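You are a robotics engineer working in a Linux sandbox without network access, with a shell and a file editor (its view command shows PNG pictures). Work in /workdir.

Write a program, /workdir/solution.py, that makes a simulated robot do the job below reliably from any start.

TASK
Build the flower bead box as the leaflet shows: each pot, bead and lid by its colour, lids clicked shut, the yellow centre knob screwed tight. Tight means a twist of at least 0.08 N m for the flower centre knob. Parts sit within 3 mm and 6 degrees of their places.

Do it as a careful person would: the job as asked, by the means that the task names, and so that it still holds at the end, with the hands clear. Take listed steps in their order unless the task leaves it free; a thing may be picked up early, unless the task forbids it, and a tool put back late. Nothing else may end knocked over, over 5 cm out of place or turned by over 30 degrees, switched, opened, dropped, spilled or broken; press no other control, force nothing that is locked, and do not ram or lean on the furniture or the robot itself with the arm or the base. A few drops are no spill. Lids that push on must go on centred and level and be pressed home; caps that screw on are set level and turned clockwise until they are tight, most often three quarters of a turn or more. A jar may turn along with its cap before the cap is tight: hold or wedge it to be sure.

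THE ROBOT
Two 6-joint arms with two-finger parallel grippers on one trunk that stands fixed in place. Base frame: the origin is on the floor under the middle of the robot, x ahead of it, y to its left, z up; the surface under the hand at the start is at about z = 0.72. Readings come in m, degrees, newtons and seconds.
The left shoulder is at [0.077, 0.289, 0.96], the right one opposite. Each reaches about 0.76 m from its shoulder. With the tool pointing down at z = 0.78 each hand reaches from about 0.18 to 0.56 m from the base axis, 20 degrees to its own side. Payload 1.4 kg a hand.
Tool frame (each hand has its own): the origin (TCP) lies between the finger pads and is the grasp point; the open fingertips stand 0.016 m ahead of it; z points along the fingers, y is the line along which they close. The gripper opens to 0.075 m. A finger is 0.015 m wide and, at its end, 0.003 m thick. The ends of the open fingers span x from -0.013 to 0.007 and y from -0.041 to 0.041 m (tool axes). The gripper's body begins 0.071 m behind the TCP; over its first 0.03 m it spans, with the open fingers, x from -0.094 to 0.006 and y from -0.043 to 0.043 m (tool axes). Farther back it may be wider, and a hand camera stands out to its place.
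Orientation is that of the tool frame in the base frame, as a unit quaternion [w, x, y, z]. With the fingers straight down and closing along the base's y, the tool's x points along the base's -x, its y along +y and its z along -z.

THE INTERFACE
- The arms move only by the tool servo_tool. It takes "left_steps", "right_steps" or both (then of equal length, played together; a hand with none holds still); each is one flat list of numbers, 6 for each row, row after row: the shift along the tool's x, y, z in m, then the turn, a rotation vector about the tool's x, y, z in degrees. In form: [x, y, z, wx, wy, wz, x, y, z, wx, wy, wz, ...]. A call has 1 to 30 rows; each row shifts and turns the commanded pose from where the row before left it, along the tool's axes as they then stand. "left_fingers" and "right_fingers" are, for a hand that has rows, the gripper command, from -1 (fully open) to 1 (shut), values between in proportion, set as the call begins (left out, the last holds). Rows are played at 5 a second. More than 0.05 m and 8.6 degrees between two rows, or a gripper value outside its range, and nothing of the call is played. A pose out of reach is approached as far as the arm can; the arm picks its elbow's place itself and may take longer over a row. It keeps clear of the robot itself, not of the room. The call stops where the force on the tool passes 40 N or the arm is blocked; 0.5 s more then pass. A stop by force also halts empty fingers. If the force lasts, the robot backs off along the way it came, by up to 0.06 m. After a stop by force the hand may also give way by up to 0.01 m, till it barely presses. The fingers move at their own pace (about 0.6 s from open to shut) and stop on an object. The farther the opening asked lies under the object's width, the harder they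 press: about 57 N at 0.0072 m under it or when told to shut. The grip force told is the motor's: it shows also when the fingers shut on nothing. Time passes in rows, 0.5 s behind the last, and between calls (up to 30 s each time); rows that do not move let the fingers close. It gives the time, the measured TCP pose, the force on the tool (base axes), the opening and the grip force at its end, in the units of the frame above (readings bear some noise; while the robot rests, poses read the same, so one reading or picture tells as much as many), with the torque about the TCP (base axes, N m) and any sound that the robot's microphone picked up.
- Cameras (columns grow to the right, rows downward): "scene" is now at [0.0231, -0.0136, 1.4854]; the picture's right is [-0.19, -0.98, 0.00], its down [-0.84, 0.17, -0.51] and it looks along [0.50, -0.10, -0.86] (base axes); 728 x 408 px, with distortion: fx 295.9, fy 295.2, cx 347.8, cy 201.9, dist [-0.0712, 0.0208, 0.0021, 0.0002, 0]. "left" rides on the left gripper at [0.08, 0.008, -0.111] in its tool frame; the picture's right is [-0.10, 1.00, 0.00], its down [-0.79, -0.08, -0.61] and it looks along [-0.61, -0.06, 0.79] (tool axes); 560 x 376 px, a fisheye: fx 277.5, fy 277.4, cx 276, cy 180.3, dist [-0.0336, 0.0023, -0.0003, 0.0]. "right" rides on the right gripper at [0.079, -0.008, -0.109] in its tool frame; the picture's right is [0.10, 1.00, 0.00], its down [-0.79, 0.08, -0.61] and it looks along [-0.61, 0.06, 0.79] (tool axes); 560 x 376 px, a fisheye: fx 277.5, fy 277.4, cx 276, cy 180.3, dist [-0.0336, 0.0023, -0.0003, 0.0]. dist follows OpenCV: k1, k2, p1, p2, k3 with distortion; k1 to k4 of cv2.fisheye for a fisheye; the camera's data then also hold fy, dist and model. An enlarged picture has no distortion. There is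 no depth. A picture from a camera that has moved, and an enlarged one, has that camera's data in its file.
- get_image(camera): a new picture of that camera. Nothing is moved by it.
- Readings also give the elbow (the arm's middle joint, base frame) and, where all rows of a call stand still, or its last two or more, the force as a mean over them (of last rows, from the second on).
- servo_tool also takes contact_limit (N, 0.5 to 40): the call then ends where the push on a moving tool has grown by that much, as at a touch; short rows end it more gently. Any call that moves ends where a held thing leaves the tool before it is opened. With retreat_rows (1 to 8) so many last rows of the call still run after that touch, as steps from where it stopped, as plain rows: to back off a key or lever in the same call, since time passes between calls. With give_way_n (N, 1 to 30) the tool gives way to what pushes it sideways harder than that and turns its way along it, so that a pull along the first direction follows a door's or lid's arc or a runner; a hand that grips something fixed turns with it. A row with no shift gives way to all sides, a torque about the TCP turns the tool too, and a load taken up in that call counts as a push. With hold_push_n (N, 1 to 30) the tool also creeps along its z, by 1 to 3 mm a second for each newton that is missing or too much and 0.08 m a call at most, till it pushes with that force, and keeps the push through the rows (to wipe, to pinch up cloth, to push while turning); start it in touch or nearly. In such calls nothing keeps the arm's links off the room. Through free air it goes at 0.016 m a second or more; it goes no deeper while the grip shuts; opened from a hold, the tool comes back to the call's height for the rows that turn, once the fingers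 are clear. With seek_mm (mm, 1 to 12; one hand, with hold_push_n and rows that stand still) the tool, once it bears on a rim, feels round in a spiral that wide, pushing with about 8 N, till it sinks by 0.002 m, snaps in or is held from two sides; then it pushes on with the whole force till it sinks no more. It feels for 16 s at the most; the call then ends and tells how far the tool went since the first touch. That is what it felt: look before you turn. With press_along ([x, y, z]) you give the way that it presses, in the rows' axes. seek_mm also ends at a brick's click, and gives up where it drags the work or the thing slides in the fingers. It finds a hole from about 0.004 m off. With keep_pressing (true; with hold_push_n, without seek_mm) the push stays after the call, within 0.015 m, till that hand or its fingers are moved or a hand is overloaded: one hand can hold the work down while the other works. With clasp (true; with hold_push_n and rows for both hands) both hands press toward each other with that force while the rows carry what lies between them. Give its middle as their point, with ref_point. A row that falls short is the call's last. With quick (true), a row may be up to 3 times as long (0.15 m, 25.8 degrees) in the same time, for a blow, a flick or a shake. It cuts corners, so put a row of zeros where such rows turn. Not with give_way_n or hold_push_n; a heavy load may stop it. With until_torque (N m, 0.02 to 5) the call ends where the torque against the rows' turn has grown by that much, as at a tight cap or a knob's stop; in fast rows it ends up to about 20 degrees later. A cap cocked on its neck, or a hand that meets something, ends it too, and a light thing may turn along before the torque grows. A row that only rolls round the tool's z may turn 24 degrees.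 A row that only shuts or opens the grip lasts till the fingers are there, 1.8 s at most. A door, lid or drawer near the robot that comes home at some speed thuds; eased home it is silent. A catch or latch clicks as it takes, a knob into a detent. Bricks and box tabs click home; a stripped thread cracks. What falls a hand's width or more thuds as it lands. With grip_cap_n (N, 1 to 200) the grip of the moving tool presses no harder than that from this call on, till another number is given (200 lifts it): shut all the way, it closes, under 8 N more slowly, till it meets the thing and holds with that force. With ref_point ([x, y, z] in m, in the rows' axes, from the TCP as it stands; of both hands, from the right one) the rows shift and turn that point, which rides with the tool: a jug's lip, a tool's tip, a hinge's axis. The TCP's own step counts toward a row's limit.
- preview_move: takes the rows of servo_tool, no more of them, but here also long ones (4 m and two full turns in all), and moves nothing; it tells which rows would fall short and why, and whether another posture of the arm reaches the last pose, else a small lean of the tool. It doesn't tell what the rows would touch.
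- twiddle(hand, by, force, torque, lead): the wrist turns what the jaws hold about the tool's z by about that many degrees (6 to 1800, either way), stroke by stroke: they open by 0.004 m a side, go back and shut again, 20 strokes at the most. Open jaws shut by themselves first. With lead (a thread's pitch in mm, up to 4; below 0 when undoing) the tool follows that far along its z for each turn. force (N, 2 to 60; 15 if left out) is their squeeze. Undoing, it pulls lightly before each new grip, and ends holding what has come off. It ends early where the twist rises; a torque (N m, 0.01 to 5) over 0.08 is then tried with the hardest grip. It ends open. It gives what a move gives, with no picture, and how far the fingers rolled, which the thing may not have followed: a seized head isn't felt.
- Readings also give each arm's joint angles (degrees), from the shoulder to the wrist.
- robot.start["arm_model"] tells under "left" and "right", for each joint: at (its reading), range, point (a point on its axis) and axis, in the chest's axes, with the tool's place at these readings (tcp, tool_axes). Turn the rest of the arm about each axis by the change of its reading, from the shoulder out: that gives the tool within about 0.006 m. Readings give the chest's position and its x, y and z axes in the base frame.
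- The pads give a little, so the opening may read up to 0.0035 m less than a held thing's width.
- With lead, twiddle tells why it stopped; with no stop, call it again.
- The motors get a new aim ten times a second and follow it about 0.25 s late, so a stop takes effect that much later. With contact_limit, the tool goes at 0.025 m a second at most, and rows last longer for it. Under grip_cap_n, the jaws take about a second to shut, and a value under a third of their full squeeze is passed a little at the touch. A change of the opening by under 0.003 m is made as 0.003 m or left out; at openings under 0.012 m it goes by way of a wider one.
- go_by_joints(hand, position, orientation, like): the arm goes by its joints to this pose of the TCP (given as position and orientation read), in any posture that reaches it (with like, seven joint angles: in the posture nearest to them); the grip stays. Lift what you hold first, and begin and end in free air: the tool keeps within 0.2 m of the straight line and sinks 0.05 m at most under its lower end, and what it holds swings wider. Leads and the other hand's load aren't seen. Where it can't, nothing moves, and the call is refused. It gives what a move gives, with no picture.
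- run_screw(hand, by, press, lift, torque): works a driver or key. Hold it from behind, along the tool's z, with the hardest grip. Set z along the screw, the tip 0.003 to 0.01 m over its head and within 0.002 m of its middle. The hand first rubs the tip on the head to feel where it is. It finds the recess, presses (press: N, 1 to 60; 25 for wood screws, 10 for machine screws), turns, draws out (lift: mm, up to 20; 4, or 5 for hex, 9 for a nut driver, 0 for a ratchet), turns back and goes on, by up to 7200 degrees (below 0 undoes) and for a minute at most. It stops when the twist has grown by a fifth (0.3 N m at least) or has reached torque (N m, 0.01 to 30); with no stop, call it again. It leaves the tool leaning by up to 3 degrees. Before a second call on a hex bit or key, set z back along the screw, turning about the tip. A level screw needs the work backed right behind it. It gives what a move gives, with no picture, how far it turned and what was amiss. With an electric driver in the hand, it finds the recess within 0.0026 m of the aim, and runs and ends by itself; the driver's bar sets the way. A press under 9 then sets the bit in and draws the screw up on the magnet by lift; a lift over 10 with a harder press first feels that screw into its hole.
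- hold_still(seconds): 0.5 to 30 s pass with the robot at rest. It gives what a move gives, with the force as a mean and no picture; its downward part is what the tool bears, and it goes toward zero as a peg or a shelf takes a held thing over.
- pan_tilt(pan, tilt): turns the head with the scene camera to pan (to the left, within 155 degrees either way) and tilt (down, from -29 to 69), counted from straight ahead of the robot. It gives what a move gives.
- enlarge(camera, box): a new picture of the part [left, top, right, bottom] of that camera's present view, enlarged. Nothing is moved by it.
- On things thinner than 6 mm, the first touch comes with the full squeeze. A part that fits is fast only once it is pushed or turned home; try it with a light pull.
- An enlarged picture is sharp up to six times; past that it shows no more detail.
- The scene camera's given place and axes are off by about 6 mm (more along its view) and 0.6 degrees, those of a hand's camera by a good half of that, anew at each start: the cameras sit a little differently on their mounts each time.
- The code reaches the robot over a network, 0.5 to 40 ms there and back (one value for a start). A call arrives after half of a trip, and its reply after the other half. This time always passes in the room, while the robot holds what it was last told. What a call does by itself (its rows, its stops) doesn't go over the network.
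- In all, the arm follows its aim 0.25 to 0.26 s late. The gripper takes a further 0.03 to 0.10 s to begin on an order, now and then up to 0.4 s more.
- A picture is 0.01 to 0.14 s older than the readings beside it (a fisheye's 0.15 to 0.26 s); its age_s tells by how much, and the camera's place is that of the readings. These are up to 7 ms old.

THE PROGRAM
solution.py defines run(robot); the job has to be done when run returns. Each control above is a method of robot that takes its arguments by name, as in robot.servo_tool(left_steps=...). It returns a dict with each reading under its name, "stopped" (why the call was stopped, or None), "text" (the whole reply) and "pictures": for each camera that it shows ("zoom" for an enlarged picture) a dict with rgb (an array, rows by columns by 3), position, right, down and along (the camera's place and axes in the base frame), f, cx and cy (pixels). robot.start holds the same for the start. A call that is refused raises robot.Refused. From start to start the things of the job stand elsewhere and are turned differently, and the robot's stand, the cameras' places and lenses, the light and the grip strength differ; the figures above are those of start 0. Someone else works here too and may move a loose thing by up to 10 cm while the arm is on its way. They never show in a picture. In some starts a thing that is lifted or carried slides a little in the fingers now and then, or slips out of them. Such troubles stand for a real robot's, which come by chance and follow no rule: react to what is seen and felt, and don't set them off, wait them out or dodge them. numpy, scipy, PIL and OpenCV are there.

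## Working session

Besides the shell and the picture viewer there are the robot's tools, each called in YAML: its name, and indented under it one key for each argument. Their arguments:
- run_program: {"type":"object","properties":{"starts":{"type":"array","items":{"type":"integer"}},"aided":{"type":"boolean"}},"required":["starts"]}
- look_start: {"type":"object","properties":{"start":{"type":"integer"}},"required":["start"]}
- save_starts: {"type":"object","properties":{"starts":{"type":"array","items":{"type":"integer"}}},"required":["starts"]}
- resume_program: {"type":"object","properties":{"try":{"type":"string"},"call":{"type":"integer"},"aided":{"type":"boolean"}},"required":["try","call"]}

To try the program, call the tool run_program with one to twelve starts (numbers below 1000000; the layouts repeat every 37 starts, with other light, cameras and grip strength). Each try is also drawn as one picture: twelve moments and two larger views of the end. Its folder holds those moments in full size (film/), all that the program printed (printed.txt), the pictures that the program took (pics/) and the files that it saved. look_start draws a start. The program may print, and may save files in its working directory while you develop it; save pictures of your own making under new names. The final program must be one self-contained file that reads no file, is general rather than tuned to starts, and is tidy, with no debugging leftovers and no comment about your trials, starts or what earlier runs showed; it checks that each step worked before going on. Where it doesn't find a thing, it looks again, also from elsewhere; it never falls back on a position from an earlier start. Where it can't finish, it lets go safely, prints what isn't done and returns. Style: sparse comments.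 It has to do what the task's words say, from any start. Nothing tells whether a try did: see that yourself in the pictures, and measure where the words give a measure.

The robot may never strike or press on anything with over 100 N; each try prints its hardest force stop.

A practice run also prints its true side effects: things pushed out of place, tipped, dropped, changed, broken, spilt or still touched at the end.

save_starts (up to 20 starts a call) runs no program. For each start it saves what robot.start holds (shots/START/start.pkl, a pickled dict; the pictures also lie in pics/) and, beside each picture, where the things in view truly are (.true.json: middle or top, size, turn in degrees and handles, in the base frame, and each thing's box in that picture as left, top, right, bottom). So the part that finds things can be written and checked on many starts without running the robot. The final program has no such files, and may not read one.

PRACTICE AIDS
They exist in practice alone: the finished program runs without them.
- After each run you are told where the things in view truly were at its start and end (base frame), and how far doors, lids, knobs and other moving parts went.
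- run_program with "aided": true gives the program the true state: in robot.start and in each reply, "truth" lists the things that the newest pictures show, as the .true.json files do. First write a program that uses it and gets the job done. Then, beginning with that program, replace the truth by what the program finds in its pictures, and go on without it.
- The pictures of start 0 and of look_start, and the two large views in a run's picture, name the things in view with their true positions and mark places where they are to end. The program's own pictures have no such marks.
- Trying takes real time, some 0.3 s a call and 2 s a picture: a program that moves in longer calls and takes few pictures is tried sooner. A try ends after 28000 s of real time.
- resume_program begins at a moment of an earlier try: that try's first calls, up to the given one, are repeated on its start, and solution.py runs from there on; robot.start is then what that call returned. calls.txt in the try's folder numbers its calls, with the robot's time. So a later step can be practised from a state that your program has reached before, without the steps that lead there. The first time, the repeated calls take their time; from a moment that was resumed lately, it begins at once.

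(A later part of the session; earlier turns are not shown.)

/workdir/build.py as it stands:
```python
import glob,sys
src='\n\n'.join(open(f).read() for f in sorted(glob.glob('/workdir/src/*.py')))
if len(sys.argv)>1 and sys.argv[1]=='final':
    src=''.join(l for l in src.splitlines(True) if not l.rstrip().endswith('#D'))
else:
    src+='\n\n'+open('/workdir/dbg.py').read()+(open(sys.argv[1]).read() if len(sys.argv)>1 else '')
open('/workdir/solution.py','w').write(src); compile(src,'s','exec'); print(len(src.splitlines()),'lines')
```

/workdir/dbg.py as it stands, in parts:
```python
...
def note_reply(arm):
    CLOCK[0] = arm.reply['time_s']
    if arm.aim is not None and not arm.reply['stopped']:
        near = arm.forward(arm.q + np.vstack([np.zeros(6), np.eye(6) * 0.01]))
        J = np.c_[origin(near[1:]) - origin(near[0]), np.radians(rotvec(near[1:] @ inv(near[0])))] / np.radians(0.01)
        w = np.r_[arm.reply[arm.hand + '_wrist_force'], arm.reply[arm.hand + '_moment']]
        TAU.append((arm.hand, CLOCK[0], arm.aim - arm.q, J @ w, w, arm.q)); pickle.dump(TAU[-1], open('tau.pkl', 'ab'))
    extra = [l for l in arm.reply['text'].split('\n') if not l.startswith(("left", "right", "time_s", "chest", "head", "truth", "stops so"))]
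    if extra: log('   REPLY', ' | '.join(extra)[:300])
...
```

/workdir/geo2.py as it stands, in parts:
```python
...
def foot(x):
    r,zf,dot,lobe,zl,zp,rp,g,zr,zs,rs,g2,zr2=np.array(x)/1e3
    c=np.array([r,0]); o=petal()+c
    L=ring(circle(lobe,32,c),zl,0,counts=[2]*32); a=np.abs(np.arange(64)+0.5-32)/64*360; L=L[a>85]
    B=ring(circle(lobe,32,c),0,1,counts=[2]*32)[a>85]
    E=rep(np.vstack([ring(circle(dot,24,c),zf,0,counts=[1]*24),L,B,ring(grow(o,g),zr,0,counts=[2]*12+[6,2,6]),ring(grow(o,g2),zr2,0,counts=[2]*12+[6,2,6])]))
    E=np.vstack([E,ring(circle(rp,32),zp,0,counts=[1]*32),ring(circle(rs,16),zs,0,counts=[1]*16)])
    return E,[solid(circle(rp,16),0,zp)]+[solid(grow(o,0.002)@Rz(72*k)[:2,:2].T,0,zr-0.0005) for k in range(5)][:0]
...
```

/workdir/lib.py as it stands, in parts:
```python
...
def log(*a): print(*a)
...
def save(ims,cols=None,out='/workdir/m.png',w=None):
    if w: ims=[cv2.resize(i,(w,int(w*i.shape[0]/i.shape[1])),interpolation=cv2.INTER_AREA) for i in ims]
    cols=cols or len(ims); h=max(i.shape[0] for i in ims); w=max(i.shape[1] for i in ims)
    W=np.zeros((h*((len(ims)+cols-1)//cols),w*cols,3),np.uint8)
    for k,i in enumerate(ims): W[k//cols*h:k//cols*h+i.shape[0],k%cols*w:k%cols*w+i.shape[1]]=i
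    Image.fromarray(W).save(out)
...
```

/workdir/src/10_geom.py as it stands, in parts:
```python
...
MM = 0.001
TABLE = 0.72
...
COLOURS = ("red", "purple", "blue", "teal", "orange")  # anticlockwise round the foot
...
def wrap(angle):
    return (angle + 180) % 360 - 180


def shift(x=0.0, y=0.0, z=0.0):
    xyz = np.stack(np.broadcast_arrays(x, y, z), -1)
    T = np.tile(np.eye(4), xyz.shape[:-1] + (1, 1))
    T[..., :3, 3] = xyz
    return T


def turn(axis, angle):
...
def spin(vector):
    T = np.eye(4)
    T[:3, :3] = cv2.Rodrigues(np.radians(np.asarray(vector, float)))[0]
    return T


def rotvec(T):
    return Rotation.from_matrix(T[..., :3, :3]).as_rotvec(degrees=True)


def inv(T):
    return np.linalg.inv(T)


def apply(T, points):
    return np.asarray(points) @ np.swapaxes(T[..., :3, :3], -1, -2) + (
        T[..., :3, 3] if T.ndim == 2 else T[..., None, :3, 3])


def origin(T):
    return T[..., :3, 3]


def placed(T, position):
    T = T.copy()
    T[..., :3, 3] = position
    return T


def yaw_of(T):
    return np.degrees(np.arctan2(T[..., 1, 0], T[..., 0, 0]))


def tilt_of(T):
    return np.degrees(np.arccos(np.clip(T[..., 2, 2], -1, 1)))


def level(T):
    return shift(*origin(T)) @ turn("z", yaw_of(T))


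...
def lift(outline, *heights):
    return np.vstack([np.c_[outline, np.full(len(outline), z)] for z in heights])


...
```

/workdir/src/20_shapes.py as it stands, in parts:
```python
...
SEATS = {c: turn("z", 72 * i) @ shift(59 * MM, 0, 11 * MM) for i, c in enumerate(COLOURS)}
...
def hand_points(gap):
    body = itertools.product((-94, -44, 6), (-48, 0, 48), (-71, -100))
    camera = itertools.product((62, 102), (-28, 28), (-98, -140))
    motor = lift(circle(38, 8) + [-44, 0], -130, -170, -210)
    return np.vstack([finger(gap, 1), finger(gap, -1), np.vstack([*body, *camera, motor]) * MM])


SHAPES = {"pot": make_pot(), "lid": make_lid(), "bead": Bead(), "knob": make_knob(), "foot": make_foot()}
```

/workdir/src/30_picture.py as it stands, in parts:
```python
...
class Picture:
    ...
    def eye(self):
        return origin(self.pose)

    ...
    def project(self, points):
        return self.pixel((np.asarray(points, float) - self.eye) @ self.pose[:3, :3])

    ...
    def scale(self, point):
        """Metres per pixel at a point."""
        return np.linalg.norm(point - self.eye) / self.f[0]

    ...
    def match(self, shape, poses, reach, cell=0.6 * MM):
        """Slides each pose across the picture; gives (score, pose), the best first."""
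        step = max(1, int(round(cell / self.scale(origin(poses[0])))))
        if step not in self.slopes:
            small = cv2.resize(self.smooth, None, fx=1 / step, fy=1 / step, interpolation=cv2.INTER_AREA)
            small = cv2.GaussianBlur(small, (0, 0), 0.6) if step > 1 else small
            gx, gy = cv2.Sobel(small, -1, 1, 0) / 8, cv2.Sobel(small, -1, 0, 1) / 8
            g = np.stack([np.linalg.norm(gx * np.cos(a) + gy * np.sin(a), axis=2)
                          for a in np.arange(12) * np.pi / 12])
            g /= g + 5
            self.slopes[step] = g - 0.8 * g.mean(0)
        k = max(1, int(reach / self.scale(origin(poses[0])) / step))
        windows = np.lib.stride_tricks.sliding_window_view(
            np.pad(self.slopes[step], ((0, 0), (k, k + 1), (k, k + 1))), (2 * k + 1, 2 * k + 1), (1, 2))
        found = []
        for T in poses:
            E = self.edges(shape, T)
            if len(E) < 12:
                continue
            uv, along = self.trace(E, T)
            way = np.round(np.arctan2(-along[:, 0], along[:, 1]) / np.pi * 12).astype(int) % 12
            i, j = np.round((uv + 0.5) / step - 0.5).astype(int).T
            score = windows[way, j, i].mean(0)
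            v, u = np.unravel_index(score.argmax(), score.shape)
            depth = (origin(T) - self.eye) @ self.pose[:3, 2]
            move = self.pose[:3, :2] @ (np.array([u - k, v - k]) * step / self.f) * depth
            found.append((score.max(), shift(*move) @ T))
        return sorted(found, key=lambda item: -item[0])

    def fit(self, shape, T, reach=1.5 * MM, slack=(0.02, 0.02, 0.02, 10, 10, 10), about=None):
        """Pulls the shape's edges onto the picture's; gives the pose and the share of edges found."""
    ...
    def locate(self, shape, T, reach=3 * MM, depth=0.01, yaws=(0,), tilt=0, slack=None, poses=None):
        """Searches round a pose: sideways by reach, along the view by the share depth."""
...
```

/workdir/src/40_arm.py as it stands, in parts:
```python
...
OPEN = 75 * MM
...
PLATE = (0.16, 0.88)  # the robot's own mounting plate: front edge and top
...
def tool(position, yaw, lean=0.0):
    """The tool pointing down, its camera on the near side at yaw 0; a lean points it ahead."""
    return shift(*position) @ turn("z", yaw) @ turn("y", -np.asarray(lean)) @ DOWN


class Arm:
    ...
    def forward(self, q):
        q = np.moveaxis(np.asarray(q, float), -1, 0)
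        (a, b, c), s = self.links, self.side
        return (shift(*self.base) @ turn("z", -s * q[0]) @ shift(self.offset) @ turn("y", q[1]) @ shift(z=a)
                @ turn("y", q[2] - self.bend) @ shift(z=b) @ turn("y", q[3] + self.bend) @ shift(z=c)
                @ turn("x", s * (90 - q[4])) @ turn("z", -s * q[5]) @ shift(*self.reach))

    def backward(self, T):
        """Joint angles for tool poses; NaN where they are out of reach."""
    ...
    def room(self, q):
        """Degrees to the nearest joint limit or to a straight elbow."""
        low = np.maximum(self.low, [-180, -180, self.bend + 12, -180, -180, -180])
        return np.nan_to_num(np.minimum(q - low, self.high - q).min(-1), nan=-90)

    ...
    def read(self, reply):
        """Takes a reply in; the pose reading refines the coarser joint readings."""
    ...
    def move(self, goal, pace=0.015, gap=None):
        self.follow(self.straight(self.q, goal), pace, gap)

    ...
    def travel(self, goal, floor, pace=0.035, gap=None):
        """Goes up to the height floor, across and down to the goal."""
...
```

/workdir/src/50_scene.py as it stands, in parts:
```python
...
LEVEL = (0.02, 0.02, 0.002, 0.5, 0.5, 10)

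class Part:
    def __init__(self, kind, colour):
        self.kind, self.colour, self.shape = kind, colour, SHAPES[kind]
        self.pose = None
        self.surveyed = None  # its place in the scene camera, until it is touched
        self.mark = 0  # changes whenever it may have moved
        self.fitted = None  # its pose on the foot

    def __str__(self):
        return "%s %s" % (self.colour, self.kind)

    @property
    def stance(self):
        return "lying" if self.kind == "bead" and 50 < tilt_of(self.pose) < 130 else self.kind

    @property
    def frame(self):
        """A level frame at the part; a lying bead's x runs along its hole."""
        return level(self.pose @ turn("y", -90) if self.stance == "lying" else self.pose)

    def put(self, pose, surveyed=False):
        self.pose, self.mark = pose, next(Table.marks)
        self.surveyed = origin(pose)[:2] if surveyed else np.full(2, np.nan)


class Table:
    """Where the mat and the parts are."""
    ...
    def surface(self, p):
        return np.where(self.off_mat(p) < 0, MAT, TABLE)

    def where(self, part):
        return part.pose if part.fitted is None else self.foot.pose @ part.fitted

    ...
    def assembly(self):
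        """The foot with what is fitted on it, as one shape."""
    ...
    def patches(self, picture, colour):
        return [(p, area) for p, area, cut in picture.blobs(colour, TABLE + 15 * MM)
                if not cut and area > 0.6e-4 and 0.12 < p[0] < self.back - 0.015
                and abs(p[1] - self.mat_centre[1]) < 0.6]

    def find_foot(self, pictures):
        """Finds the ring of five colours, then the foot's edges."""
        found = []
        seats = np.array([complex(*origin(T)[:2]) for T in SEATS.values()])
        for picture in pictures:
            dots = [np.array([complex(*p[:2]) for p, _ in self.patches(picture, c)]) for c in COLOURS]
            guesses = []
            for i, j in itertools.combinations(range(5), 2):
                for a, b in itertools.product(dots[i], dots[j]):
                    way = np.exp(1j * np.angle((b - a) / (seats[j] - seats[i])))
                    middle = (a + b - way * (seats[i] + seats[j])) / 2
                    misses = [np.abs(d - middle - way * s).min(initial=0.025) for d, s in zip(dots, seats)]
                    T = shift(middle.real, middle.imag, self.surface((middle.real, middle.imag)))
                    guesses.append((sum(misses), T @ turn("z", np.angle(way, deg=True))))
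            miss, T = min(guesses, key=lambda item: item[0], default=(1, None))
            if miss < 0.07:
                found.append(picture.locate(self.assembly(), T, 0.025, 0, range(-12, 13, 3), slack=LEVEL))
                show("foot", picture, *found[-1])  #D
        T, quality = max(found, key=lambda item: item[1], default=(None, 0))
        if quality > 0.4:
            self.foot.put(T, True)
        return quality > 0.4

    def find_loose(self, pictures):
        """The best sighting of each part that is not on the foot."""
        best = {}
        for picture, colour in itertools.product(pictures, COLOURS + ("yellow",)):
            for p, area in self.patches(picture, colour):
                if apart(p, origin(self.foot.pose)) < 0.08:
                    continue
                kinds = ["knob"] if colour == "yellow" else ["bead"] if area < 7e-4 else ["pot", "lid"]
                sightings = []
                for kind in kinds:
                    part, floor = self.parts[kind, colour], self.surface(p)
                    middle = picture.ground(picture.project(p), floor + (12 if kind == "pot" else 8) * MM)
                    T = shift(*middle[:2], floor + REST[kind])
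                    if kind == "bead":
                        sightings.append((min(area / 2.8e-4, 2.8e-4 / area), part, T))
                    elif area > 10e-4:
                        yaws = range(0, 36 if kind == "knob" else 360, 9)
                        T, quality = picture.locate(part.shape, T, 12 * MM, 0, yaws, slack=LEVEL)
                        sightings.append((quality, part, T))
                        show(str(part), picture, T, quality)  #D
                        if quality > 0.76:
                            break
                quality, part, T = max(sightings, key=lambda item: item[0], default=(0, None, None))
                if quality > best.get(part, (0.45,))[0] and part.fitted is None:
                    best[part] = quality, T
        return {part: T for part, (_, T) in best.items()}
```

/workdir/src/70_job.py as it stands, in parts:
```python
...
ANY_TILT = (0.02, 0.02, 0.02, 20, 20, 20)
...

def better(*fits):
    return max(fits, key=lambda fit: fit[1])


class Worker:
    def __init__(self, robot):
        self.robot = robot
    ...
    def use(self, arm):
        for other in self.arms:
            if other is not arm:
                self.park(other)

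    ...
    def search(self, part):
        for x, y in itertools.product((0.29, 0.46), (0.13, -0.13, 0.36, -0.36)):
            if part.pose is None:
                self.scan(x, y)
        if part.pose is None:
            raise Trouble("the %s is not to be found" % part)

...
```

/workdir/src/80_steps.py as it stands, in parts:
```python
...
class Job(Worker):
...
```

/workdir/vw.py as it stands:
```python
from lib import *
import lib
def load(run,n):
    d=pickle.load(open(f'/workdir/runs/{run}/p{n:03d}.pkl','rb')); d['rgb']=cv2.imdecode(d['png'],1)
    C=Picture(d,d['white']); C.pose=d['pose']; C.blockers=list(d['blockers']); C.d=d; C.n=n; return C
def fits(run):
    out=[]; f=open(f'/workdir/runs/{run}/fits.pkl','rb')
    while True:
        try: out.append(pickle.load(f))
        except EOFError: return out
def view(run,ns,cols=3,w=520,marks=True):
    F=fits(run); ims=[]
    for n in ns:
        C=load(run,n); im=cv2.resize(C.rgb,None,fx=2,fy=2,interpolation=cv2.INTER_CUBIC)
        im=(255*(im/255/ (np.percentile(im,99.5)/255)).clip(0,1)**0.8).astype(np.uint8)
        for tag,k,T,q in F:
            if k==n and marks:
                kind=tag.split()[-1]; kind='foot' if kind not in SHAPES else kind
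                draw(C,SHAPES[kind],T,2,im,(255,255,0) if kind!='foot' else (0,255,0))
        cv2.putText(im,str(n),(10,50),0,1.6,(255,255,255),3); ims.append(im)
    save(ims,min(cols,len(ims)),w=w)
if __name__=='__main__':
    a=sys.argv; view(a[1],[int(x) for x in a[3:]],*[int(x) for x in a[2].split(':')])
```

```bash
cd /workdir && cat > drv5.py <<'EOF'

def run(robot):
    job = Job(robot); job.use(None); arm = job.arms[0]
    arm.travel(tool((0.33, 0.1, 0.85), 0), 0.86)
    out = []
    for y, z, lean in ((0, 0.75, 0), (0, 0.75, 24), (0, 0.75, -14), (0, 0.79, 0), (0, 0.83, 0), (0.15, 0.75, 0), (0.3, 0.74, 0), (0, 0.74, -28)):
        for yaw in range(-165, 75, 15):
            xs = np.arange(0.36, 0.19, -0.006)[:27]
            poses = tool((xs, y, z), yaw, lean); q = arm.backward(poses)
            if arm.room(q[0]) < 1: continue
            P = np.concatenate([arm.forward(np.linspace(arm.aim, q[0], 4)[:3]), poses]); st = inv(P[:-1]) @ P[1:]
            try: r = robot.preview_move(left_steps=np.c_[origin(st), rotvec(st)].ravel().tolist())
            except robot.Refused as e: r = dict(text='REFUSED ' + str(e))
            out.append((y, z, lean, yaw, xs, q, {k: v for k, v in r.items() if k != 'pictures'}))
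    pickle.dump(out, open('probe.pkl', 'wb'))
    arm.travel(tool((0.30, 0.0, 0.80), -155), 0.86)
    for x in (0.28, 0.26, 0.24, 0.26, 0.30):
        arm.move(tool((x, 0.0, 0.78), -155)); print(x, origin(arm.pose), [l for l in arm.reply['text'].split('\n') if not l.startswith(('left_', 'right_', 'chest', 'head'))], [k for k in arm.reply if not k.startswith(('left_', 'right_'))] if x == 0.24 else '')
EOF
sed -i 's/"left", "right", "time_s"/"left_", "right_", "time_s"/' dbg.py; python3 build.py drv5.py
```

```text
1634 lines
```

run_program:
  starts: [6]

```text
start 6: the program ran to its end; ended at 23 s after 124 calls; force stops 0; side effects: none; picture: runs/022_start6/film.png
truly, at the start (base frame, m): flower box foot middle [0.576, -0.08, 0.751], turned -90.0 degrees; round bead middle [0.469, 0.09, 0.734], turned -173.0 degrees; petal pot middle [0.5, 0.203, 0.738], turned -120.0 degrees; petal pot middle [0.585, 0.246, 0.738], turned -50.0 degrees; round bead middle [0.535, -0.252, 0.734], turned -7.0 degrees; round bead middle [0.442, -0.186, 0.729], turned 95.0 degrees; petal pot middle [0.589, 0.162, 0.738], turned -105.0 degrees; petal pot middle [0.589, 0.073, 0.738], turned -70.0 degrees; round bead middle [0.485, 0.035, 0.734], turned -90.0 degrees; petal pot middle [0.566, 0.342, 0.738], turned 36.0 degrees; round bead middle [0.464, 0.134, 0.734], turned 15.0 degrees; petal lid middle [0.499, -0.307, 0.738], turned -75.0 degrees; petal lid middle [0.589, -0.403, 0.738], turned 83.0 degrees; petal lid middle [0.588, -0.215, 0.738], turned -11.0 degrees; petal lid middle [0.59, -0.323, 0.738], turned -65.0 degrees; petal lid middle [0.499, -0.388, 0.738], turned -110.0 degrees
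truly, at the end (base frame, m): flower box foot middle [0.576, -0.08, 0.751], turned -90.0 degrees; round bead middle [0.469, 0.09, 0.734], turned -173.0 degrees; petal pot middle [0.5, 0.203, 0.738], turned -120.0 degrees; petal pot middle [0.585, 0.246, 0.738], turned -50.0 degrees; round bead middle [0.535, -0.252, 0.734], turned -7.0 degrees; round bead middle [0.442, -0.186, 0.729], turned 95.0 degrees; petal pot middle [0.589, 0.162, 0.738], turned -105.0 degrees; petal pot middle [0.589, 0.073, 0.738], turned -70.0 degrees; round bead middle [0.485, 0.035, 0.734], turned -90.0 degrees; petal pot middle [0.566, 0.342, 0.738], turned 36.0 degrees; round bead middle [0.464, 0.134, 0.734], turned 15.0 degrees; petal lid middle [0.499, -0.307, 0.738], turned -75.0 degrees; petal lid middle [0.589, -0.403, 0.738], turned 83.0 degrees; petal lid middle [0.588, -0.215, 0.738], turned -11.0 degrees; petal lid middle [0.59, -0.323, 0.738], turned -65.0 degrees; petal lid middle [0.499, -0.388, 0.738], turned -110.0 degrees
0.28 [0.2794 0.0014 0.7805] ['time_s: 18.0', "left joints allow a turn about the tool's z of: [20.0, -220.0]"] 
0.26 [0.2774 0.0008 0.7804] ['time_s: 18.9', "left hand out of reach, approached as far as the arm can: row 2 (row 2: the arm would meet the robot's body; short by 0.01 m and 0.0 degrees)", "left joints allow a turn about the tool's z of: [20.0, 0.0]"] 
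0.24 [0.2774 0.0014 0.7807] ['time_s: 20.1', "left hand out of reach, approached as far as the arm can: row 3 (row 3: the arm would meet the robot's body; short by 0.008 m and 0.0 degrees)", "left joints allow a turn about the tool's z of: [20.0, -220.0]"] ['stopped', 'text', 'time_s', 'left hand out of reach, approached as far as the arm can', "left joints allow a turn about the tool's z of", 'chest position', 'chest axes', 'head pan, tilt', 'pictures']
0.26 [ 0.2994 -0.0006  0.7886] ['time_s: 21.6', "left joints allow a turn about the tool's z of: [20.0, -220.0]"] 
0.3 [ 0.3394 -0.0012  0.7906] ['time_s: 23.1', "left joints allow a turn about the tool's z of: [10.0, -230.0]"]
```

```bash
cd /workdir && python3 - <<'EOF'
from lib import *
import re
out=pickle.load(open('runs/022_start6/probe.pkl','rb'))
print(out[0][-1]); print(out[8][-1]['text'][:700])
EOF
```

```text
{'stopped': None, 'text': "left hand would fall short: row 19, 20, 21, 22, 23, 24, 25, 26, 27, 28, 29 (row 19: the arm would meet the robot's body; short by 0.008 m and 0.0 degrees; no clear posture reaches the last pose from here)", 'left hand would fall short': "row 19, 20, 21, 22, 23, 24, 25, 26, 27, 28, 29 (row 19: the arm would meet the robot's body; short by 0.008 m and 0.0 degrees; no clear posture reaches the last pose from here)"}
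left hand would fall short: row 26, 27, 28, 29 (row 26: the arm would meet the robot's body; short by 0.005 m and 0.0 degrees; no clear posture reaches the last pose from here; it does with the tool turned by [0.0, 15.0, 0.0] degrees about the base axes)
```

```bash
cd /workdir && cat > t10.py <<'EOF'
from lib import *
import re
out=pickle.load(open('runs/022_start6/probe.pkl','rb'))
D=[]
for y,z,lean,yaw,xs,q,r in out:
    m=re.search(r"\(row (\d+): ([^;]*); short by ([\d.]+) m",r['text'])
    if not m: D.append((y,z,lean,yaw,None,'ok')); continue
    k=int(m.group(1))-3
    D.append((y,z,lean,yaw,xs[k]+float(m.group(3)) if k>=0 else None,m.group(2)))
import collections; print(collections.Counter(d[5] for d in D))
for y,z,lean,yaw,x,why in D:
    if x is None or 'body' not in why: continue
    P=apply(tool((x,y,z),yaw,lean),hand_points(OPEN)); c=np.maximum(P[:,0]-PLATE[0],P[:,2]-PLATE[1]); i=c.argmin()
    print(y,z,lean,yaw,'x %.3f'%x,'clear %.0f'%(c[i]*1e3),(hand_points(OPEN)[i]*1e3).round(),(P[i]*1e3).round())
EOF
python3 t10.py | awk 'NR==1 || NR%1==0' | cut -c1-100 | head -130
```

```text
Counter({"the arm would meet the robot's body": 92, 'ok': 23, 'joint 6 at its end (1 is at the shoul
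0 0.75 0 -165 x 0.272 clear 9 [-94. -48. -71.] [169.  22. 821.]
0 0.75 0 -150 x 0.277 clear 12 [-94. -48. -71.] [172.  -5. 821.]
0 0.75 0 -135 x 0.273 clear 12 [-70. -73. -61.] [172.   2. 811.]
0 0.75 0 -120 x 0.265 clear 7 [-70. -73. -61.] [167. -24. 811.]
0 0.75 0 -105 x 0.249 clear 1 [-70. -73. -61.] [161. -48. 811.]
0 0.75 0 -90 x 0.228 clear -5 [-70. -73. -61.] [155. -70. 811.]
0 0.75 0 -75 x 0.227 clear 11 [  7. -56. -61.] [171.  -8. 811.]
0 0.75 0 -60 x 0.222 clear -13 [102. -28. -98.] [147.  74. 848.]
0 0.75 0 -45 x 0.227 clear -25 [102. -28. -98.] [135.  52. 848.]
0 0.75 0 -30 x 0.242 clear -20 [102. -28. -98.] [140.  27. 848.]
0 0.75 0 -15 x 0.252 clear -14 [102. -28. -98.] [146.  -1. 848.]
0 0.75 0 0 x 0.252 clear -10 [102. -28. -98.] [150. -28. 848.]
0 0.75 0 15 x 0.252 clear -14 [102.  28. -98.] [146.   1. 848.]
0 0.75 0 30 x 0.249 clear -13 [102.  28. -98.] [147. -27. 848.]
0 0.75 0 45 x 0.237 clear -15 [102.  28. -98.] [145. -52. 848.]
0 0.75 0 60 x 0.224 clear -11 [102.  28. -98.] [149. -74. 848.]
0 0.75 24 -150 x 0.250 clear 17 [-94. -48. -71.] [177.  13. 853.]
0 0.75 24 -135 x 0.252 clear 13 [-70. -73. -61.] [173.  24. 834.]
0 0.75 24 -120 x 0.249 clear 7 [-70. -73. -61.] [167.   3. 834.]
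0 0.75 24 -105 x 0.241 clear 1 [-70. -73. -61.] [161. -19. 834.]
0 0.75 24 -90 x 0.228 clear -5 [-70. -73. -61.] [155. -39. 834.]
0 0.75 24 -75 x 0.233 clear 7 [ 102.  -28. -140.] [167. 138. 836.]
0 0.75 24 -60 x 0.235 clear -24 [ 102.  -28. -140.] [136. 116. 836.]
0 0.75 24 -45 x 0.264 clear -22 [ 102.  -28. -140.] [138.  86. 836.]
0 0.75 24 -30 x 0.288 clear -16 [ 102.  -28. -140.] [144.  51. 836.]
0 0.75 24 -15 x 0.302 clear -10 [ 102.  -28. -140.] [150.  12. 836.]
0 0.75 24 0 x 0.307 clear -3 [ 102.  -28. -140.] [157. -28. 836.]
0 0.75 24 15 x 0.306 clear -6 [ 102.   28. -140.] [154. -12. 836.]
0 0.75 24 30 x 0.296 clear -8 [ 102.   28. -140.] [152. -51. 836.]
0 0.75 24 45 x 0.278 clear -8 [ 102.   28. -140.] [152. -86. 836.]
0 0.75 -14 -165 x 0.284 clear 0 [ -94.  -48. -100.] [160.  16. 824.]
0 0.75 -14 -150 x 0.288 clear 4 [ -94.  -48. -100.] [164. -16. 824.]
0 0.75 -14 -135 x 0.283 clear 7 [ -94.  -48. -100.] [167. -48. 824.]
0 0.75 -14 -120 x 0.271 clear 7 [-70. -73. -61.] [167. -35. 792.]
0 0.75 -14 -105 x 0.252 clear 0 [-70. -73. -61.] [160. -61. 792.]
0 0.75 -14 -90 x 0.228 clear -5 [-70. -73. -61.] [155. -82. 792.]
0 0.75 -14 -75 x 0.223 clear 11 [  7. -56. -61.] [171. -22. 811.]
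0 0.75 -14 -60 x 0.216 clear -6 [102. -28. -98.] [154.  51. 870.]
0 0.75 -14 60 x 0.214 clear -8 [102.  28. -98.] [152. -51. 870.]
0 0.79 0 -165 x 0.272 clear 9 [-94. -48. -71.] [169.  22. 861.]
0 0.79 0 -150 x 0.276 clear 11 [-94. -48. -71.] [171.  -5. 861.]
0 0.79 0 -135 x 0.273 clear 12 [-70. -73. -61.] [172.   2. 851.]
0 0.79 0 -120 x 0.265 clear 7 [-70. -73. -61.] [167. -24. 851.]
0 0.79 0 -105 x 0.249 clear 1 [-70. -73. -61.] [161. -48. 851.]
0 0.79 0 -90 x 0.228 clear -5 [-70. -73. -61.] [155. -70. 851.]
0 0.79 0 -75 x 0.227 clear 11 [  7. -56. -61.] [171.  -8. 851.]
0 0.79 0 -60 x 0.222 clear 8 [ 62. -28. -98.] [167.  40. 888.]
0 0.79 0 -45 x 0.212 clear 8 [  7. -56. -61.] [168. -35. 851.]
0 0.79 0 45 x 0.210 clear 6 [  7.  56. -61.] [166.  35. 851.]
0 0.79 0 60 x 0.220 clear 8 [ 62.  28. -98.] [165. -40. 888.]
0 0.83 0 -165 x 0.221 clear -4 [-58. -38. -46.] [156.  21. 876.]
0 0.83 0 -150 x 0.228 clear -4 [-50. -65. -46.] [153.  31. 876.]
0 0.83 0 -135 x 0.230 clear -6 [-46. -61. -32.] [154.  10. 862.]
0 0.83 0 -120 x 0.232 clear -4 [-50. -65. -46.] [151. -10. 876.]
0 0.83 0 -105 x 0.226 clear -5 [-46. -61. -32.] [155. -29. 862.]
0 0.83 0 -90 x 0.216 clear -5 [-46. -61. -32.] [155. -46. 862.]
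0 0.83 0 -75 x 0.216 clear 3 [  7. -53. -46.] [163.  -7. 876.]
0 0.83 0 -60 x 0.212 clear 3 [  7. -53. -46.] [163. -20. 876.]
0 0.83 0 60 x 0.212 clear 3 [  7.  53. -46.] [163.  20. 876.]
0.15 0.75 0 -150 x 0.276 clear 11 [-94. -48. -71.] [171. 145. 821.]
0.15 0.75 0 -135 x 0.273 clear 12 [-70. -73. -61.] [172. 152. 811.]
0.15 0.75 0 -120 x 0.265 clear 7 [-70. -73. -61.] [167. 126. 811.]
0.15 0.75 0 -105 x 0.249 clear 1 [-70. -73. -61.] [161. 102. 811.]
0.15 0.75 0 -90 x 0.228 clear -5 [-70. -73. -61.] [155.  80. 811.]
0.15 0.75 0 -75 x 0.227 clear 11 [  7. -56. -61.] [171. 142. 811.]
0.15 0.75 0 -60 x 0.222 clear -13 [102. -28. -98.] [147. 224. 848.]
0.15 0.75 0 -45 x 0.227 clear -25 [102. -28. -98.] [135. 202. 848.]
0.15 0.75 0 -30 x 0.242 clear -20 [102. -28. -98.] [140. 177. 848.]
0.15 0.75 0 -15 x 0.251 clear -15 [102. -28. -98.] [145. 149. 848.]
0.15 0.75 0 0 x 0.252 clear -10 [102. -28. -98.] [150. 122. 848.]
0.15 0.75 0 15 x 0.252 clear -14 [102.  28. -98.] [146. 151. 848.]
0.15 0.75 0 30 x 0.249 clear -13 [102.  28. -98.] [147. 123. 848.]
0.15 0.75 0 45 x 0.237 clear -15 [102.  28. -98.] [145.  98. 848.]
0.15 0.75 0 60 x 0.224 clear -11 [102.  28. -98.] [149.  76. 848.]
0.3 0.74 0 -120 x 0.265 clear 7 [-70. -73. -61.] [167. 276. 801.]
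0.3 0.74 0 -105 x 0.249 clear 1 [-70. -73. -61.] [161. 252. 801.]
0.3 0.74 0 -90 x 0.228 clear -5 [-70. -73. -61.] [155. 230. 801.]
0.3 0.74 0 -75 x 0.227 clear 11 [  7. -56. -61.] [171. 292. 801.]
0.3 0.74 0 -60 x 0.222 clear -13 [102. -28. -98.] [147. 374. 838.]
0.3 0.74 0 -45 x 0.232 clear -20 [102. -28. -98.] [140. 352. 838.]
0.3 0.74 0 -30 x 0.249 clear -13 [102. -28. -98.] [147. 327. 838.]
0.3 0.74 0 -15 x 0.259 clear -7 [102. -28. -98.] [153. 299. 838.]
0.3 0.74 0 0 x 0.261 clear -1 [102. -28. -98.] [159. 272. 838.]
0.3 0.74 0 15 x 0.260 clear -6 [102.  28. -98.] [154. 301. 838.]
0.3 0.74 0 30 x 0.255 clear -7 [102.  28. -98.] [153. 273. 838.]
0.3 0.74 0 45 x 0.243 clear -9 [102.  28. -98.] [151. 248. 838.]
0.3 0.74 0 60 x 0.229 clear -6 [102.  28. -98.] [154. 226. 838.]
0 0.74 -28 -165 x 0.303 clear -4 [ -82.    0. -170.] [156. -39. 852.]
0 0.74 -28 -150 x 0.292 clear -5 [ -71.  -27. -170.] [155. -48. 857.]
0 0.74 -28 -135 x 0.273 clear -13 [ -94.  -48. -100.] [147. -58. 784.]
0 0.74 -28 -120 x 0.249 clear -19 [-70. -73. -61.] [141. -42. 761.]
0 0.74 -28 -105 x 0.234 clear -20 [-70. -73. -61.] [140. -68. 761.]
```

```bash
cd /workdir && cat > t11.py <<'EOF'
from vw import *
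import lib
def show(*a): pass
lib.show=show
rng=np.random.default_rng(0)
def table_for(run):
    t=Table(None); ck=glob.glob(f'runs/{run}/ck_finding*.pkl')
    if ck: vars(t).update(pickle.load(open(ck[0],'rb'))['table'])
    else:
        t.mat_centre=np.array([0.576,0]); t.mat_axes=np.eye(2); t.mat_half=np.array([0.175,0.45]); t.front,t.back=0.401,0.751
    return t
if __name__=='__main__':
  for s in (0,2,3,6,7,9,15,16):
    run='021_start%d'%s; t=table_for(run); out=[]
    for tag,n,T,q in [f for f in fits(run) if f[0]=='calibration'][:9]:
        C=load(run,n); t0=time.time()
        T2,q2=t.spot_foot(C)
        out.append('%d:%.2f>%.2f(%.1fs)'%(n,q,q2,time.time()-t0))
    print(s,*out)
EOF
python3 - <<'EOF'
s=open('/workdir/src/50_scene.py').read()
a=s.index('    def find_foot(self, pictures):'); b=s.index('    def find_loose')
s=s[:a]+'''    def spot_foot(self, picture):
        """Finds the ring of five colours, then the foot's edges; gives the pose and how well it fits."""
        seats = np.array([complex(*origin(T)[:2]) for T in SEATS.values()])
        dots = [np.array([complex(*p[:2]) for p, _ in self.patches(picture, c)] + [9]) for c in COLOURS]
        best = 0.09, None, None
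        for i, j in itertools.combinations(range(5), 2):
            for a, b in itertools.product(dots[i][:-1], dots[j][:-1]):
                way = np.exp(1j * np.angle((b - a) / (seats[j] - seats[i])))
                middle = (a + b - way * (seats[i] + seats[j])) / 2
                wanted = middle + way * seats
                nearest = np.array([d[np.abs(d - w).argmin()] for d, w in zip(dots, wanted)])
                misses = np.minimum(np.abs(nearest - wanted), 0.03)
                if misses.sum() < best[0]:
                    T = shift(middle.real, middle.imag, self.surface((middle.real, middle.imag)))
                    best = misses.sum(), T @ turn("z", np.angle(way, deg=True)), np.where(misses < 0.03, nearest, np.nan)
        _, T, found = best
        if T is None:
            return None, 0.0
        if picture.eye[2] > 1.2:
            return picture.locate(self.assembly(), T, 0.025, 0, range(-12, 13, 3), slack=LEVEL)
        seen = np.isfinite(found)
        points = origin(np.array(list(SEATS.values())))[seen]
        uv = picture.project(lift(np.c_[found.real, found.imag][seen], TABLE + 15 * MM))

        def pose(x):
            return shift(*x[:3] * MM) @ T @ spin(x[3:])

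        def misfit(x):
            miss = (picture.project(apply(pose(x), points)) - uv) * picture.scale(origin(T)) / MM
            return np.r_[miss.ravel(), x / [30, 30, 15, 3, 3, 10]]

        T = pose(least_squares(misfit, np.zeros(6), loss="soft_l1").x)
        return picture.locate(self.assembly(), T, 6 * MM, 0.04, (-2, 0, 2), 2.5)

    def find_foot(self, pictures):
        T, quality = better(*map(self.spot_foot, pictures))
        if quality > 0.4:
            self.foot.put(placed(level(T), [*origin(T)[:2], self.surface(origin(T))]), True)
            log("  foot at", origin(T), yaw_of(T), quality)  #D
        return quality > 0.4

'''+s[b:]
s=s.replace('''class Part:
''','''def better(*fits):
    return max(fits, key=lambda fit: fit[1])


class Part:
''',1)
open('/workdir/src/50_scene.py','w').write(s)
s=open('/workdir/src/70_job.py').read()
s=s.replace('''def better(*fits):
    return max(fits, key=lambda fit: fit[1])


''','')
open('/workdir/src/70_job.py','w').write(s)
EOF
python3 t11.py
```

```text
0 9:0.90>0.90(0.4s) 10:0.93>0.93(0.4s) 11:0.91>0.91(0.4s) 12:0.90>0.90(0.4s) 15:0.89>0.89(0.5s) 16:0.90>0.90(0.5s) 17:0.92>0.92(0.4s) 18:0.88>0.89(0.5s) 33:0.87>0.86(0.5s)
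2 9:0.87>0.87(0.5s) 10:0.89>0.89(0.5s) 11:0.63>0.90(0.4s) 12:0.36>0.90(0.5s) 15:0.59>0.88(0.5s) 16:0.46>0.88(0.5s) 17:0.51>0.88(0.5s) 18:0.90>0.90(0.4s) 33:0.87>0.87(0.5s)
3 9:0.55>0.93(0.3s) 10:0.64>0.93(0.3s) 11:0.93>0.93(0.4s) 12:0.41>0.00(0.0s)
6 9:0.63>0.91(0.4s) 10:0.92>0.92(0.4s) 11:0.92>0.92(0.4s) 12:0.92>0.92(0.4s) 15:0.88>0.89(0.5s) 16:0.87>0.87(0.5s) 17:0.91>0.91(0.3s) 18:0.90>0.90(0.4s) 29:0.86>0.86(0.5s)
7 9:0.51>0.93(0.3s) 10:0.74>0.91(0.3s) 11:0.92>0.92(0.3s) 26:0.63>0.91(0.4s) 27:0.92>0.92(0.4s) 30:0.91>0.91(0.3s) 31:0.90>0.90(0.5s) 32:0.93>0.93(0.4s) 33:0.92>0.92(0.4s)
9 9:0.91>0.91(0.4s) 10:0.93>0.93(0.4s) 11:0.90>0.90(0.4s) 12:0.93>0.92(0.4s) 15:0.90>0.90(0.4s) 16:0.90>0.90(0.5s) 17:0.89>0.89(0.4s) 18:0.94>0.94(0.3s) 19:0.89>0.89(0.4s)
15 9:0.90>0.90(0.4s) 10:0.90>0.90(0.4s) 11:0.92>0.92(0.4s) 12:0.92>0.92(0.3s) 15:0.90>0.90(0.3s) 16:0.89>0.89(0.5s) 17:0.91>0.91(0.3s) 18:0.88>0.88(0.4s) 43:0.87>0.87(0.4s)
16 9:0.88>0.88(0.4s) 10:0.89>0.89(0.4s) 11:0.88>0.88(0.4s) 12:0.91>0.91(0.3s) 13:0.89>0.89(0.4s) 14:0.90>0.90(0.3s) 17:0.52>0.86(0.4s) 18:0.57>0.88(0.5s) 19:0.72>0.90(0.4s)
```

```bash
cd /workdir && cat > t12.py <<'EOF'
from vw import *
import lib
rng=np.random.default_rng(0)
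def cases():
    out=[]
    for run in sorted(os.path.basename(r) for r in glob.glob('runs/02[1-9]_*')+glob.glob('runs/03*_*')):
        if not os.path.exists(f'runs/{run}/fits.pkl'): continue
        for tag,n,T,q in fits(run):
            if tag.endswith('bead'):
                d=pickle.load(open(f'runs/{run}/p{n:03d}.pkl','rb'))
                B=[t for t in d.get('truth') or [] if 'bead' in t['name']]
                if not B: continue
                t=min(B,key=lambda t:np.linalg.norm(t['centre']-origin(T)))
                out.append((run,n,tag,T,q,t))
    return out
if __name__=='__main__':
    for run,n,tag,T,q,t in cases():
        if tag.startswith(('held','fitted')): continue
        C=load(run,n); print(run,n,tag,C.rgb.shape[:2],'q %.2f tilt %.0f true %d yaw %.0f'%(q,tilt_of(T),t['tilt'],t['yaw']),'axis',np.degrees(np.arctan2(T[1,2],T[0,2])).round(), 'z',(T[2,3]*1e3).round(1),t['centre'][2], 'mm/px %.3f'%(C.scale(origin(T))*1e3))
EOF
python3 t12.py
```

```text
021_start0 19 blue bead (560, 560) q 0.95 tilt 2 true 0 yaw 74 axis 173.0 z 724.3 0.728 mm/px 0.124
021_start0 20 blue bead (560, 560) q 0.85 tilt 0 true 0 yaw 74 axis -161.0 z 727.1 0.728 mm/px 0.087
021_start0 54 purple bead (560, 560) q 0.62 tilt 90 true 90 yaw -93 axis 101.0 z 728.2 0.729 mm/px 0.119
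021_start0 61 purple bead (560, 560) q 0.73 tilt 88 true 90 yaw -93 axis -96.0 z 731.7 0.729 mm/px 0.117
021_start0 62 purple bead (560, 560) q 0.92 tilt 90 true 90 yaw -93 axis -4.0 z 725.6 0.729 mm/px 0.121
021_start0 63 purple bead (560, 560) q 0.96 tilt 91 true 90 yaw -93 axis -3.0 z 727.8 0.729 mm/px 0.116
021_start0 64 purple bead (560, 560) q 0.92 tilt 91 true 90 yaw -93 axis -3.0 z 727.6 0.729 mm/px 0.089
021_start0 71 purple bead (560, 560) q 0.62 tilt 90 true 90 yaw -93 axis -79.0 z 728.1 0.729 mm/px 0.120
021_start0 78 purple bead (560, 560) q 0.77 tilt 88 true 90 yaw -93 axis -97.0 z 731.6 0.729 mm/px 0.118
021_start0 79 purple bead (560, 560) q 0.76 tilt 87 true 90 yaw -93 axis -0.0 z 726.3 0.729 mm/px 0.120
021_start0 80 purple bead (560, 560) q 0.95 tilt 91 true 90 yaw -93 axis -3.0 z 727.9 0.729 mm/px 0.116
021_start0 81 purple bead (560, 560) q 0.92 tilt 91 true 90 yaw -93 axis -3.0 z 727.8 0.729 mm/px 0.089
021_start0 84 purple bead (560, 560) q 0.90 tilt 2 true 0 yaw 53 axis -72.0 z 727.4 0.728 mm/px 0.121
021_start0 85 purple bead (560, 560) q 0.84 tilt 1 true 0 yaw 53 axis -65.0 z 726.8 0.728 mm/px 0.091
021_start0 94 blue bead (560, 560) q 0.92 tilt 1 true 0 yaw 64 axis -90.0 z 726.4 0.728 mm/px 0.120
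021_start0 95 blue bead (560, 560) q 0.81 tilt 1 true 0 yaw 64 axis -66.0 z 725.6 0.728 mm/px 0.090
021_start15 19 teal bead (560, 560) q 0.99 tilt 91 true 90 yaw 107 axis 18.0 z 724.5 0.729 mm/px 0.126
021_start15 20 teal bead (560, 560) q 0.96 tilt 91 true 90 yaw 107 axis 19.0 z 725.1 0.729 mm/px 0.123
021_start15 21 teal bead (560, 560) q 0.82 tilt 92 true 90 yaw 107 axis 18.0 z 726.2 0.729 mm/px 0.091
021_start15 64 blue bead (560, 560) q 0.95 tilt 58 true 59 yaw 148 axis -174.0 z 729.0 0.729 mm/px 0.118
021_start15 65 blue bead (560, 560) q 1.00 tilt 58 true 59 yaw 148 axis -174.0 z 728.3 0.729 mm/px 0.118
021_start15 66 blue bead (560, 560) q 0.98 tilt 59 true 59 yaw 148 axis -174.0 z 728.5 0.729 mm/px 0.086
021_start15 69 blue bead (560, 560) q 0.99 tilt 1 true 0 yaw 38 axis 42.0 z 733.6 0.734 mm/px 0.121
021_start15 70 blue bead (560, 560) q 0.93 tilt 1 true 0 yaw 38 axis 49.0 z 734.1 0.734 mm/px 0.087
021_start15 77 teal bead (560, 560) q 0.97 tilt 89 true 90 yaw 89 axis 179.0 z 722.9 0.729 mm/px 0.123
021_start15 78 teal bead (560, 560) q 0.96 tilt 89 true 90 yaw 89 axis 180.0 z 723.2 0.729 mm/px 0.120
021_start15 79 teal bead (560, 560) q 0.82 tilt 89 true 90 yaw 89 axis -180.0 z 725.1 0.729 mm/px 0.091
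021_start15 82 teal bead (560, 560) q 0.96 tilt 90 true 90 yaw 29 axis 120.0 z 727.7 0.729 mm/px 0.122
021_start15 83 teal bead (560, 560) q 0.93 tilt 90 true 90 yaw 29 axis 120.0 z 730.4 0.729 mm/px 0.090
021_start15 86 teal bead (560, 560) q 0.95 tilt 1 true 180 yaw -67 axis 42.0 z 728.2 0.728 mm/px 0.123
021_start15 87 teal bead (560, 560) q 0.96 tilt 1 true 180 yaw -67 axis 46.0 z 728.2 0.728 mm/px 0.086
021_start16 57 teal bead (560, 560) q 0.93 tilt 1 true 0 yaw 70 axis 65.0 z 732.5 0.728 mm/px 0.115
021_start16 58 teal bead (560, 560) q 0.96 tilt 1 true 0 yaw 70 axis 74.0 z 732.2 0.728 mm/px 0.084
021_start16 67 orange bead (560, 560) q 0.92 tilt 1 true 0 yaw 82 axis -40.0 z 728.5 0.728 mm/px 0.116
021_start16 68 orange bead (560, 560) q 0.97 tilt 1 true 0 yaw 82 axis -31.0 z 728.2 0.728 mm/px 0.087
021_start7 34 red bead (560, 560) q 0.92 tilt 2 true 0 yaw 28 axis -172.0 z 726.2 0.728 mm/px 0.118
021_start7 35 red bead (560, 560) q 0.93 tilt 2 true 0 yaw 28 axis -169.0 z 725.9 0.728 mm/px 0.120
021_start7 36 red bead (560, 560) q 0.86 tilt 2 true 0 yaw 28 axis -129.0 z 728.5 0.728 mm/px 0.087
021_start7 70 red bead (560, 560) q 0.85 tilt 1 true 0 yaw 26 axis -77.0 z 724.6 0.728 mm/px 0.121
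021_start7 71 red bead (560, 560) q 0.84 tilt 1 true 0 yaw 26 axis -67.0 z 725.0 0.728 mm/px 0.089
021_start9 33 blue bead (560, 560) q 0.93 tilt 1 true 0 yaw -90 axis -110.0 z 734.3 0.734 mm/px 0.124
021_start9 34 blue bead (560, 560) q 0.88 tilt 0 true 0 yaw -90 axis -67.0 z 733.8 0.734 mm/px 0.090
021_start9 72 red bead (560, 560) q 0.92 tilt 2 true 180 yaw 120 axis -15.0 z 729.2 0.728 mm/px 0.123
021_start9 73 red bead (560, 560) q 0.96 tilt 1 true 180 yaw 120 axis -59.0 z 730.8 0.728 mm/px 0.091
021_start9 82 orange bead (560, 560) q 0.85 tilt 2 true 0 yaw -79 axis -112.0 z 727.6 0.728 mm/px 0.121
021_start9 83 orange bead (560, 560) q 0.95 tilt 0 true 0 yaw -79 axis -165.0 z 729.3 0.728 mm/px 0.090
```

```bash
cd /workdir && python3 - <<'EOF'
s=open('/workdir/src/30_picture.py').read()
s=s.replace("score = windows[way, j, i].mean(0)","score = windows[way, j, i].sum(0) / np.sqrt(len(E))")
open('/workdir/src/30_picture.py','w').write(s)
EOF
cat > t13.py <<'EOF'
from t12 import *
POSES=[np.eye(4)]+[turn("z",a)@turn("y",b) for b in (30,60,90) for a in range(0,360 if b<90 else 180,12)]
def prep(C,T,px):
    f=C.scale(origin(T))/px
    if f<1:
        C.smooth=cv2.GaussianBlur(cv2.resize(C.rgb,None,fx=f,fy=f,interpolation=cv2.INTER_AREA).astype(np.float32),(0,0),0.9)
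        g=C.smooth.shape[0]/C.rgb.shape[0]; C.f=C.f*g; C.centre=(C.centre+0.5)*g-0.5; C.size=np.array(C.smooth.shape[1::-1])
cs=cases()
for px in (0,0.15e-3,0.2e-3):
  bad=[]; Q=[]; dz=[]; t0=time.time()
  for run,n,tag,T,q,t in cs:
    if n==70 and run.endswith('16'): continue
    C=load(run,n); sh=SHAPES['bead']
    if px: prep(C,T,px)
    g=shift(*origin(T)+rng.normal(size=3)*1.5e-3)
    a=C.locate(sh,g,5e-3,0.04,slack=ANY_TILT); b=C.locate(sh,a[0],1.5e-3,0.02,slack=ANY_TILT,poses=POSES)
    T2,q2=better((a[0],a[1]+0.03),b); tl=min(tilt_of(T2),180-tilt_of(T2)); tt=min(t['tilt'],180-t['tilt'])
    ax=wrap(2*(np.degrees(np.arctan2(T2[1,2],T2[0,2]))-t['yaw']-90))/2 if tt==90 else 0
    Q.append(q2)
    if not tag.startswith(('held','fitted')): dz.append(T2[2,3]-t['centre'][2])
    if abs(tl-tt)>6 or abs(ax)>6 or q2<0.75: bad.append((run[4:],n,tag,round(a[1],2),round(b[1],2),round(tl),tt,round(ax)))
  print(px,len(Q),'q',np.percentile(Q,[0,5,50]).round(2),'dz',np.mean(dz).round(4),np.std(dz).round(4),'t',round((time.time()-t0)/len(Q),2)); [print('   ',b) for b in bad]
EOF
python3 t13.py
```

```text
0 130 q [0.38 0.66 0.94] dz -0.0003 0.0027 t 0.14
    ('start0', 54, 'purple bead', np.float64(0.53), np.float64(0.6), 89, 90, -69)
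    ('start0', 61, 'purple bead', np.float64(0.51), np.float64(0.7), 89, 90, 80)
    ('start0', 71, 'purple bead', np.float64(0.49), np.float64(0.62), 90, 90, -69)
    ('start0', 78, 'purple bead', np.float64(0.51), np.float64(0.74), 89, 90, 81)
    ('start0', 79, 'purple bead', np.float64(0.3), np.float64(0.48), 88, 90, 1)
    ('start15', 20, 'teal bead', np.float64(0.49), np.float64(0.51), 1, 90, 87)
    ('start15', 21, 'teal bead', np.float64(0.51), np.float64(0.54), 6, 90, -19)
    ('start15', 73, 'held blue bead', np.float64(0.89), np.float64(0.96), 89, 0, 0)
    ('start15', 74, 'held blue bead', np.float64(0.91), np.float64(0.95), 90, 1, 0)
    ('start15', 83, 'teal bead', np.float64(0.48), np.float64(0.51), 8, 90, 62)
    ('start15', 84, 'held teal bead', np.float64(0.33), np.float64(0.38), 90, 90, 84)
    ('start15', 89, 'held teal bead', np.float64(0.82), np.float64(0.93), 89, 0, 0)
    ('start15', 90, 'held teal bead', np.float64(0.92), np.float64(0.95), 60, 2, 0)
    ('start7', 79, 'held red bead', np.float64(0.9), np.float64(0.99), 89, 1, 0)
0.00015 130 q [0.48 0.7  0.94] dz -0.0006 0.0031 t 0.13
    ('start0', 22, 'held blue bead', np.float64(0.75), np.float64(0.81), 90, 1, 0)
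    ('start0', 54, 'purple bead', np.float64(0.58), np.float64(0.67), 90, 90, -71)
    ('start0', 61, 'purple bead', np.float64(0.51), np.float64(0.72), 89, 90, 80)
    ('start0', 71, 'purple bead', np.float64(0.54), np.float64(0.68), 90, 90, -70)
    ('start0', 78, 'purple bead', np.float64(0.55), np.float64(0.69), 86, 90, -79)
    ('start15', 20, 'teal bead', np.float64(0.48), np.float64(0.62), 90, 90, -89)
    ('start15', 21, 'teal bead', np.float64(0.55), np.float64(0.56), 9, 90, -28)
    ('start15', 73, 'held blue bead', np.float64(0.91), np.float64(0.96), 89, 0, 0)
    ('start15', 74, 'held blue bead', np.float64(0.91), np.float64(0.95), 90, 1, 0)
    ('start15', 84, 'held teal bead', np.float64(0.39), np.float64(0.48), 90, 90, 85)
    ('start15', 85, 'held teal bead', np.float64(0.49), np.float64(0.53), 26, 26, 0)
    ('start15', 89, 'held teal bead', np.float64(0.82), np.float64(0.93), 89, 0, 0)
    ('start15', 92, 'held teal bead', np.float64(0.88), np.float64(0.97), 89, 2, 0)
    ('start7', 37, 'held red bead', np.float64(0.81), np.float64(0.84), 89, 1, 0)
    ('start7', 79, 'held red bead', np.float64(0.9), np.float64(0.99), 89, 1, 0)
    ('start7', 83, 'held red bead', np.float64(0.91), np.float64(0.96), 88, 2, 0)
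    ('start9', 36, 'held blue bead', np.float64(0.72), np.float64(0.77), 59, 0, 0)
0.0002 130 q [0.55 0.78 0.94] dz -0.0016 0.0036 t 0.13
    ('start0', 54, 'purple bead', np.float64(0.59), np.float64(0.74), 90, 90, -70)
    ('start0', 61, 'purple bead', np.float64(0.6), np.float64(0.7), 61, 90, 2)
    ('start0', 71, 'purple bead', np.float64(0.57), np.float64(0.73), 61, 90, 2)
    ('start0', 78, 'purple bead', np.float64(0.62), np.float64(0.68), 61, 90, 1)
    ('start15', 21, 'teal bead', np.float64(0.53), np.float64(0.6), 90, 90, -77)
    ('start15', 64, 'blue bead', np.float64(0.5), np.float64(0.55), 90, 59, 0)
    ('start15', 73, 'held blue bead', np.float64(0.89), np.float64(0.96), 89, 0, 0)
    ('start15', 85, 'held teal bead', np.float64(0.48), np.float64(0.56), 26, 26, 0)
    ('start15', 89, 'held teal bead', np.float64(0.82), np.float64(0.93), 89, 0, 0)
    ('start15', 90, 'held teal bead', np.float64(0.92), np.float64(0.95), 60, 2, 0)
    ('start15', 92, 'held teal bead', np.float64(0.89), np.float64(0.97), 89, 2, 0)
    ('start7', 72, 'held red bead', np.float64(0.84), np.float64(0.89), 89, 1, 0)
    ('start7', 79, 'held red bead', np.float64(0.9), np.float64(0.99), 89, 1, 0)
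    ('start9', 36, 'held blue bead', np.float64(0.77), np.float64(0.85), 60, 0, 0)
    ('start9', 74, 'held red bead', np.float64(0.79), np.float64(0.86), 89, 1, 0)
    ('start9', 80, 'held red bead', np.float64(0.86), np.float64(0.92), 89, 2, 0)
```

```bash
cd /workdir && python3 - <<'EOF'
from vw import *
ims=[]
for run,n in (('021_start0',54),('021_start0',61),('021_start15',21),('021_start15',84)):
    C=load(run,n); T=[f[2] for f in fits(run) if f[1]==n][0]; u=C.project(origin(T)).astype(int); r=int(0.012/C.scale(origin(T)))
    ims.append(cv2.resize(C.rgb[max(u[1]-r,0):u[1]+r,max(u[0]-r,0):u[0]+r],(480,480),interpolation=cv2.INTER_CUBIC))
save(ims,4)
EOF
```

```text
(no output)
```

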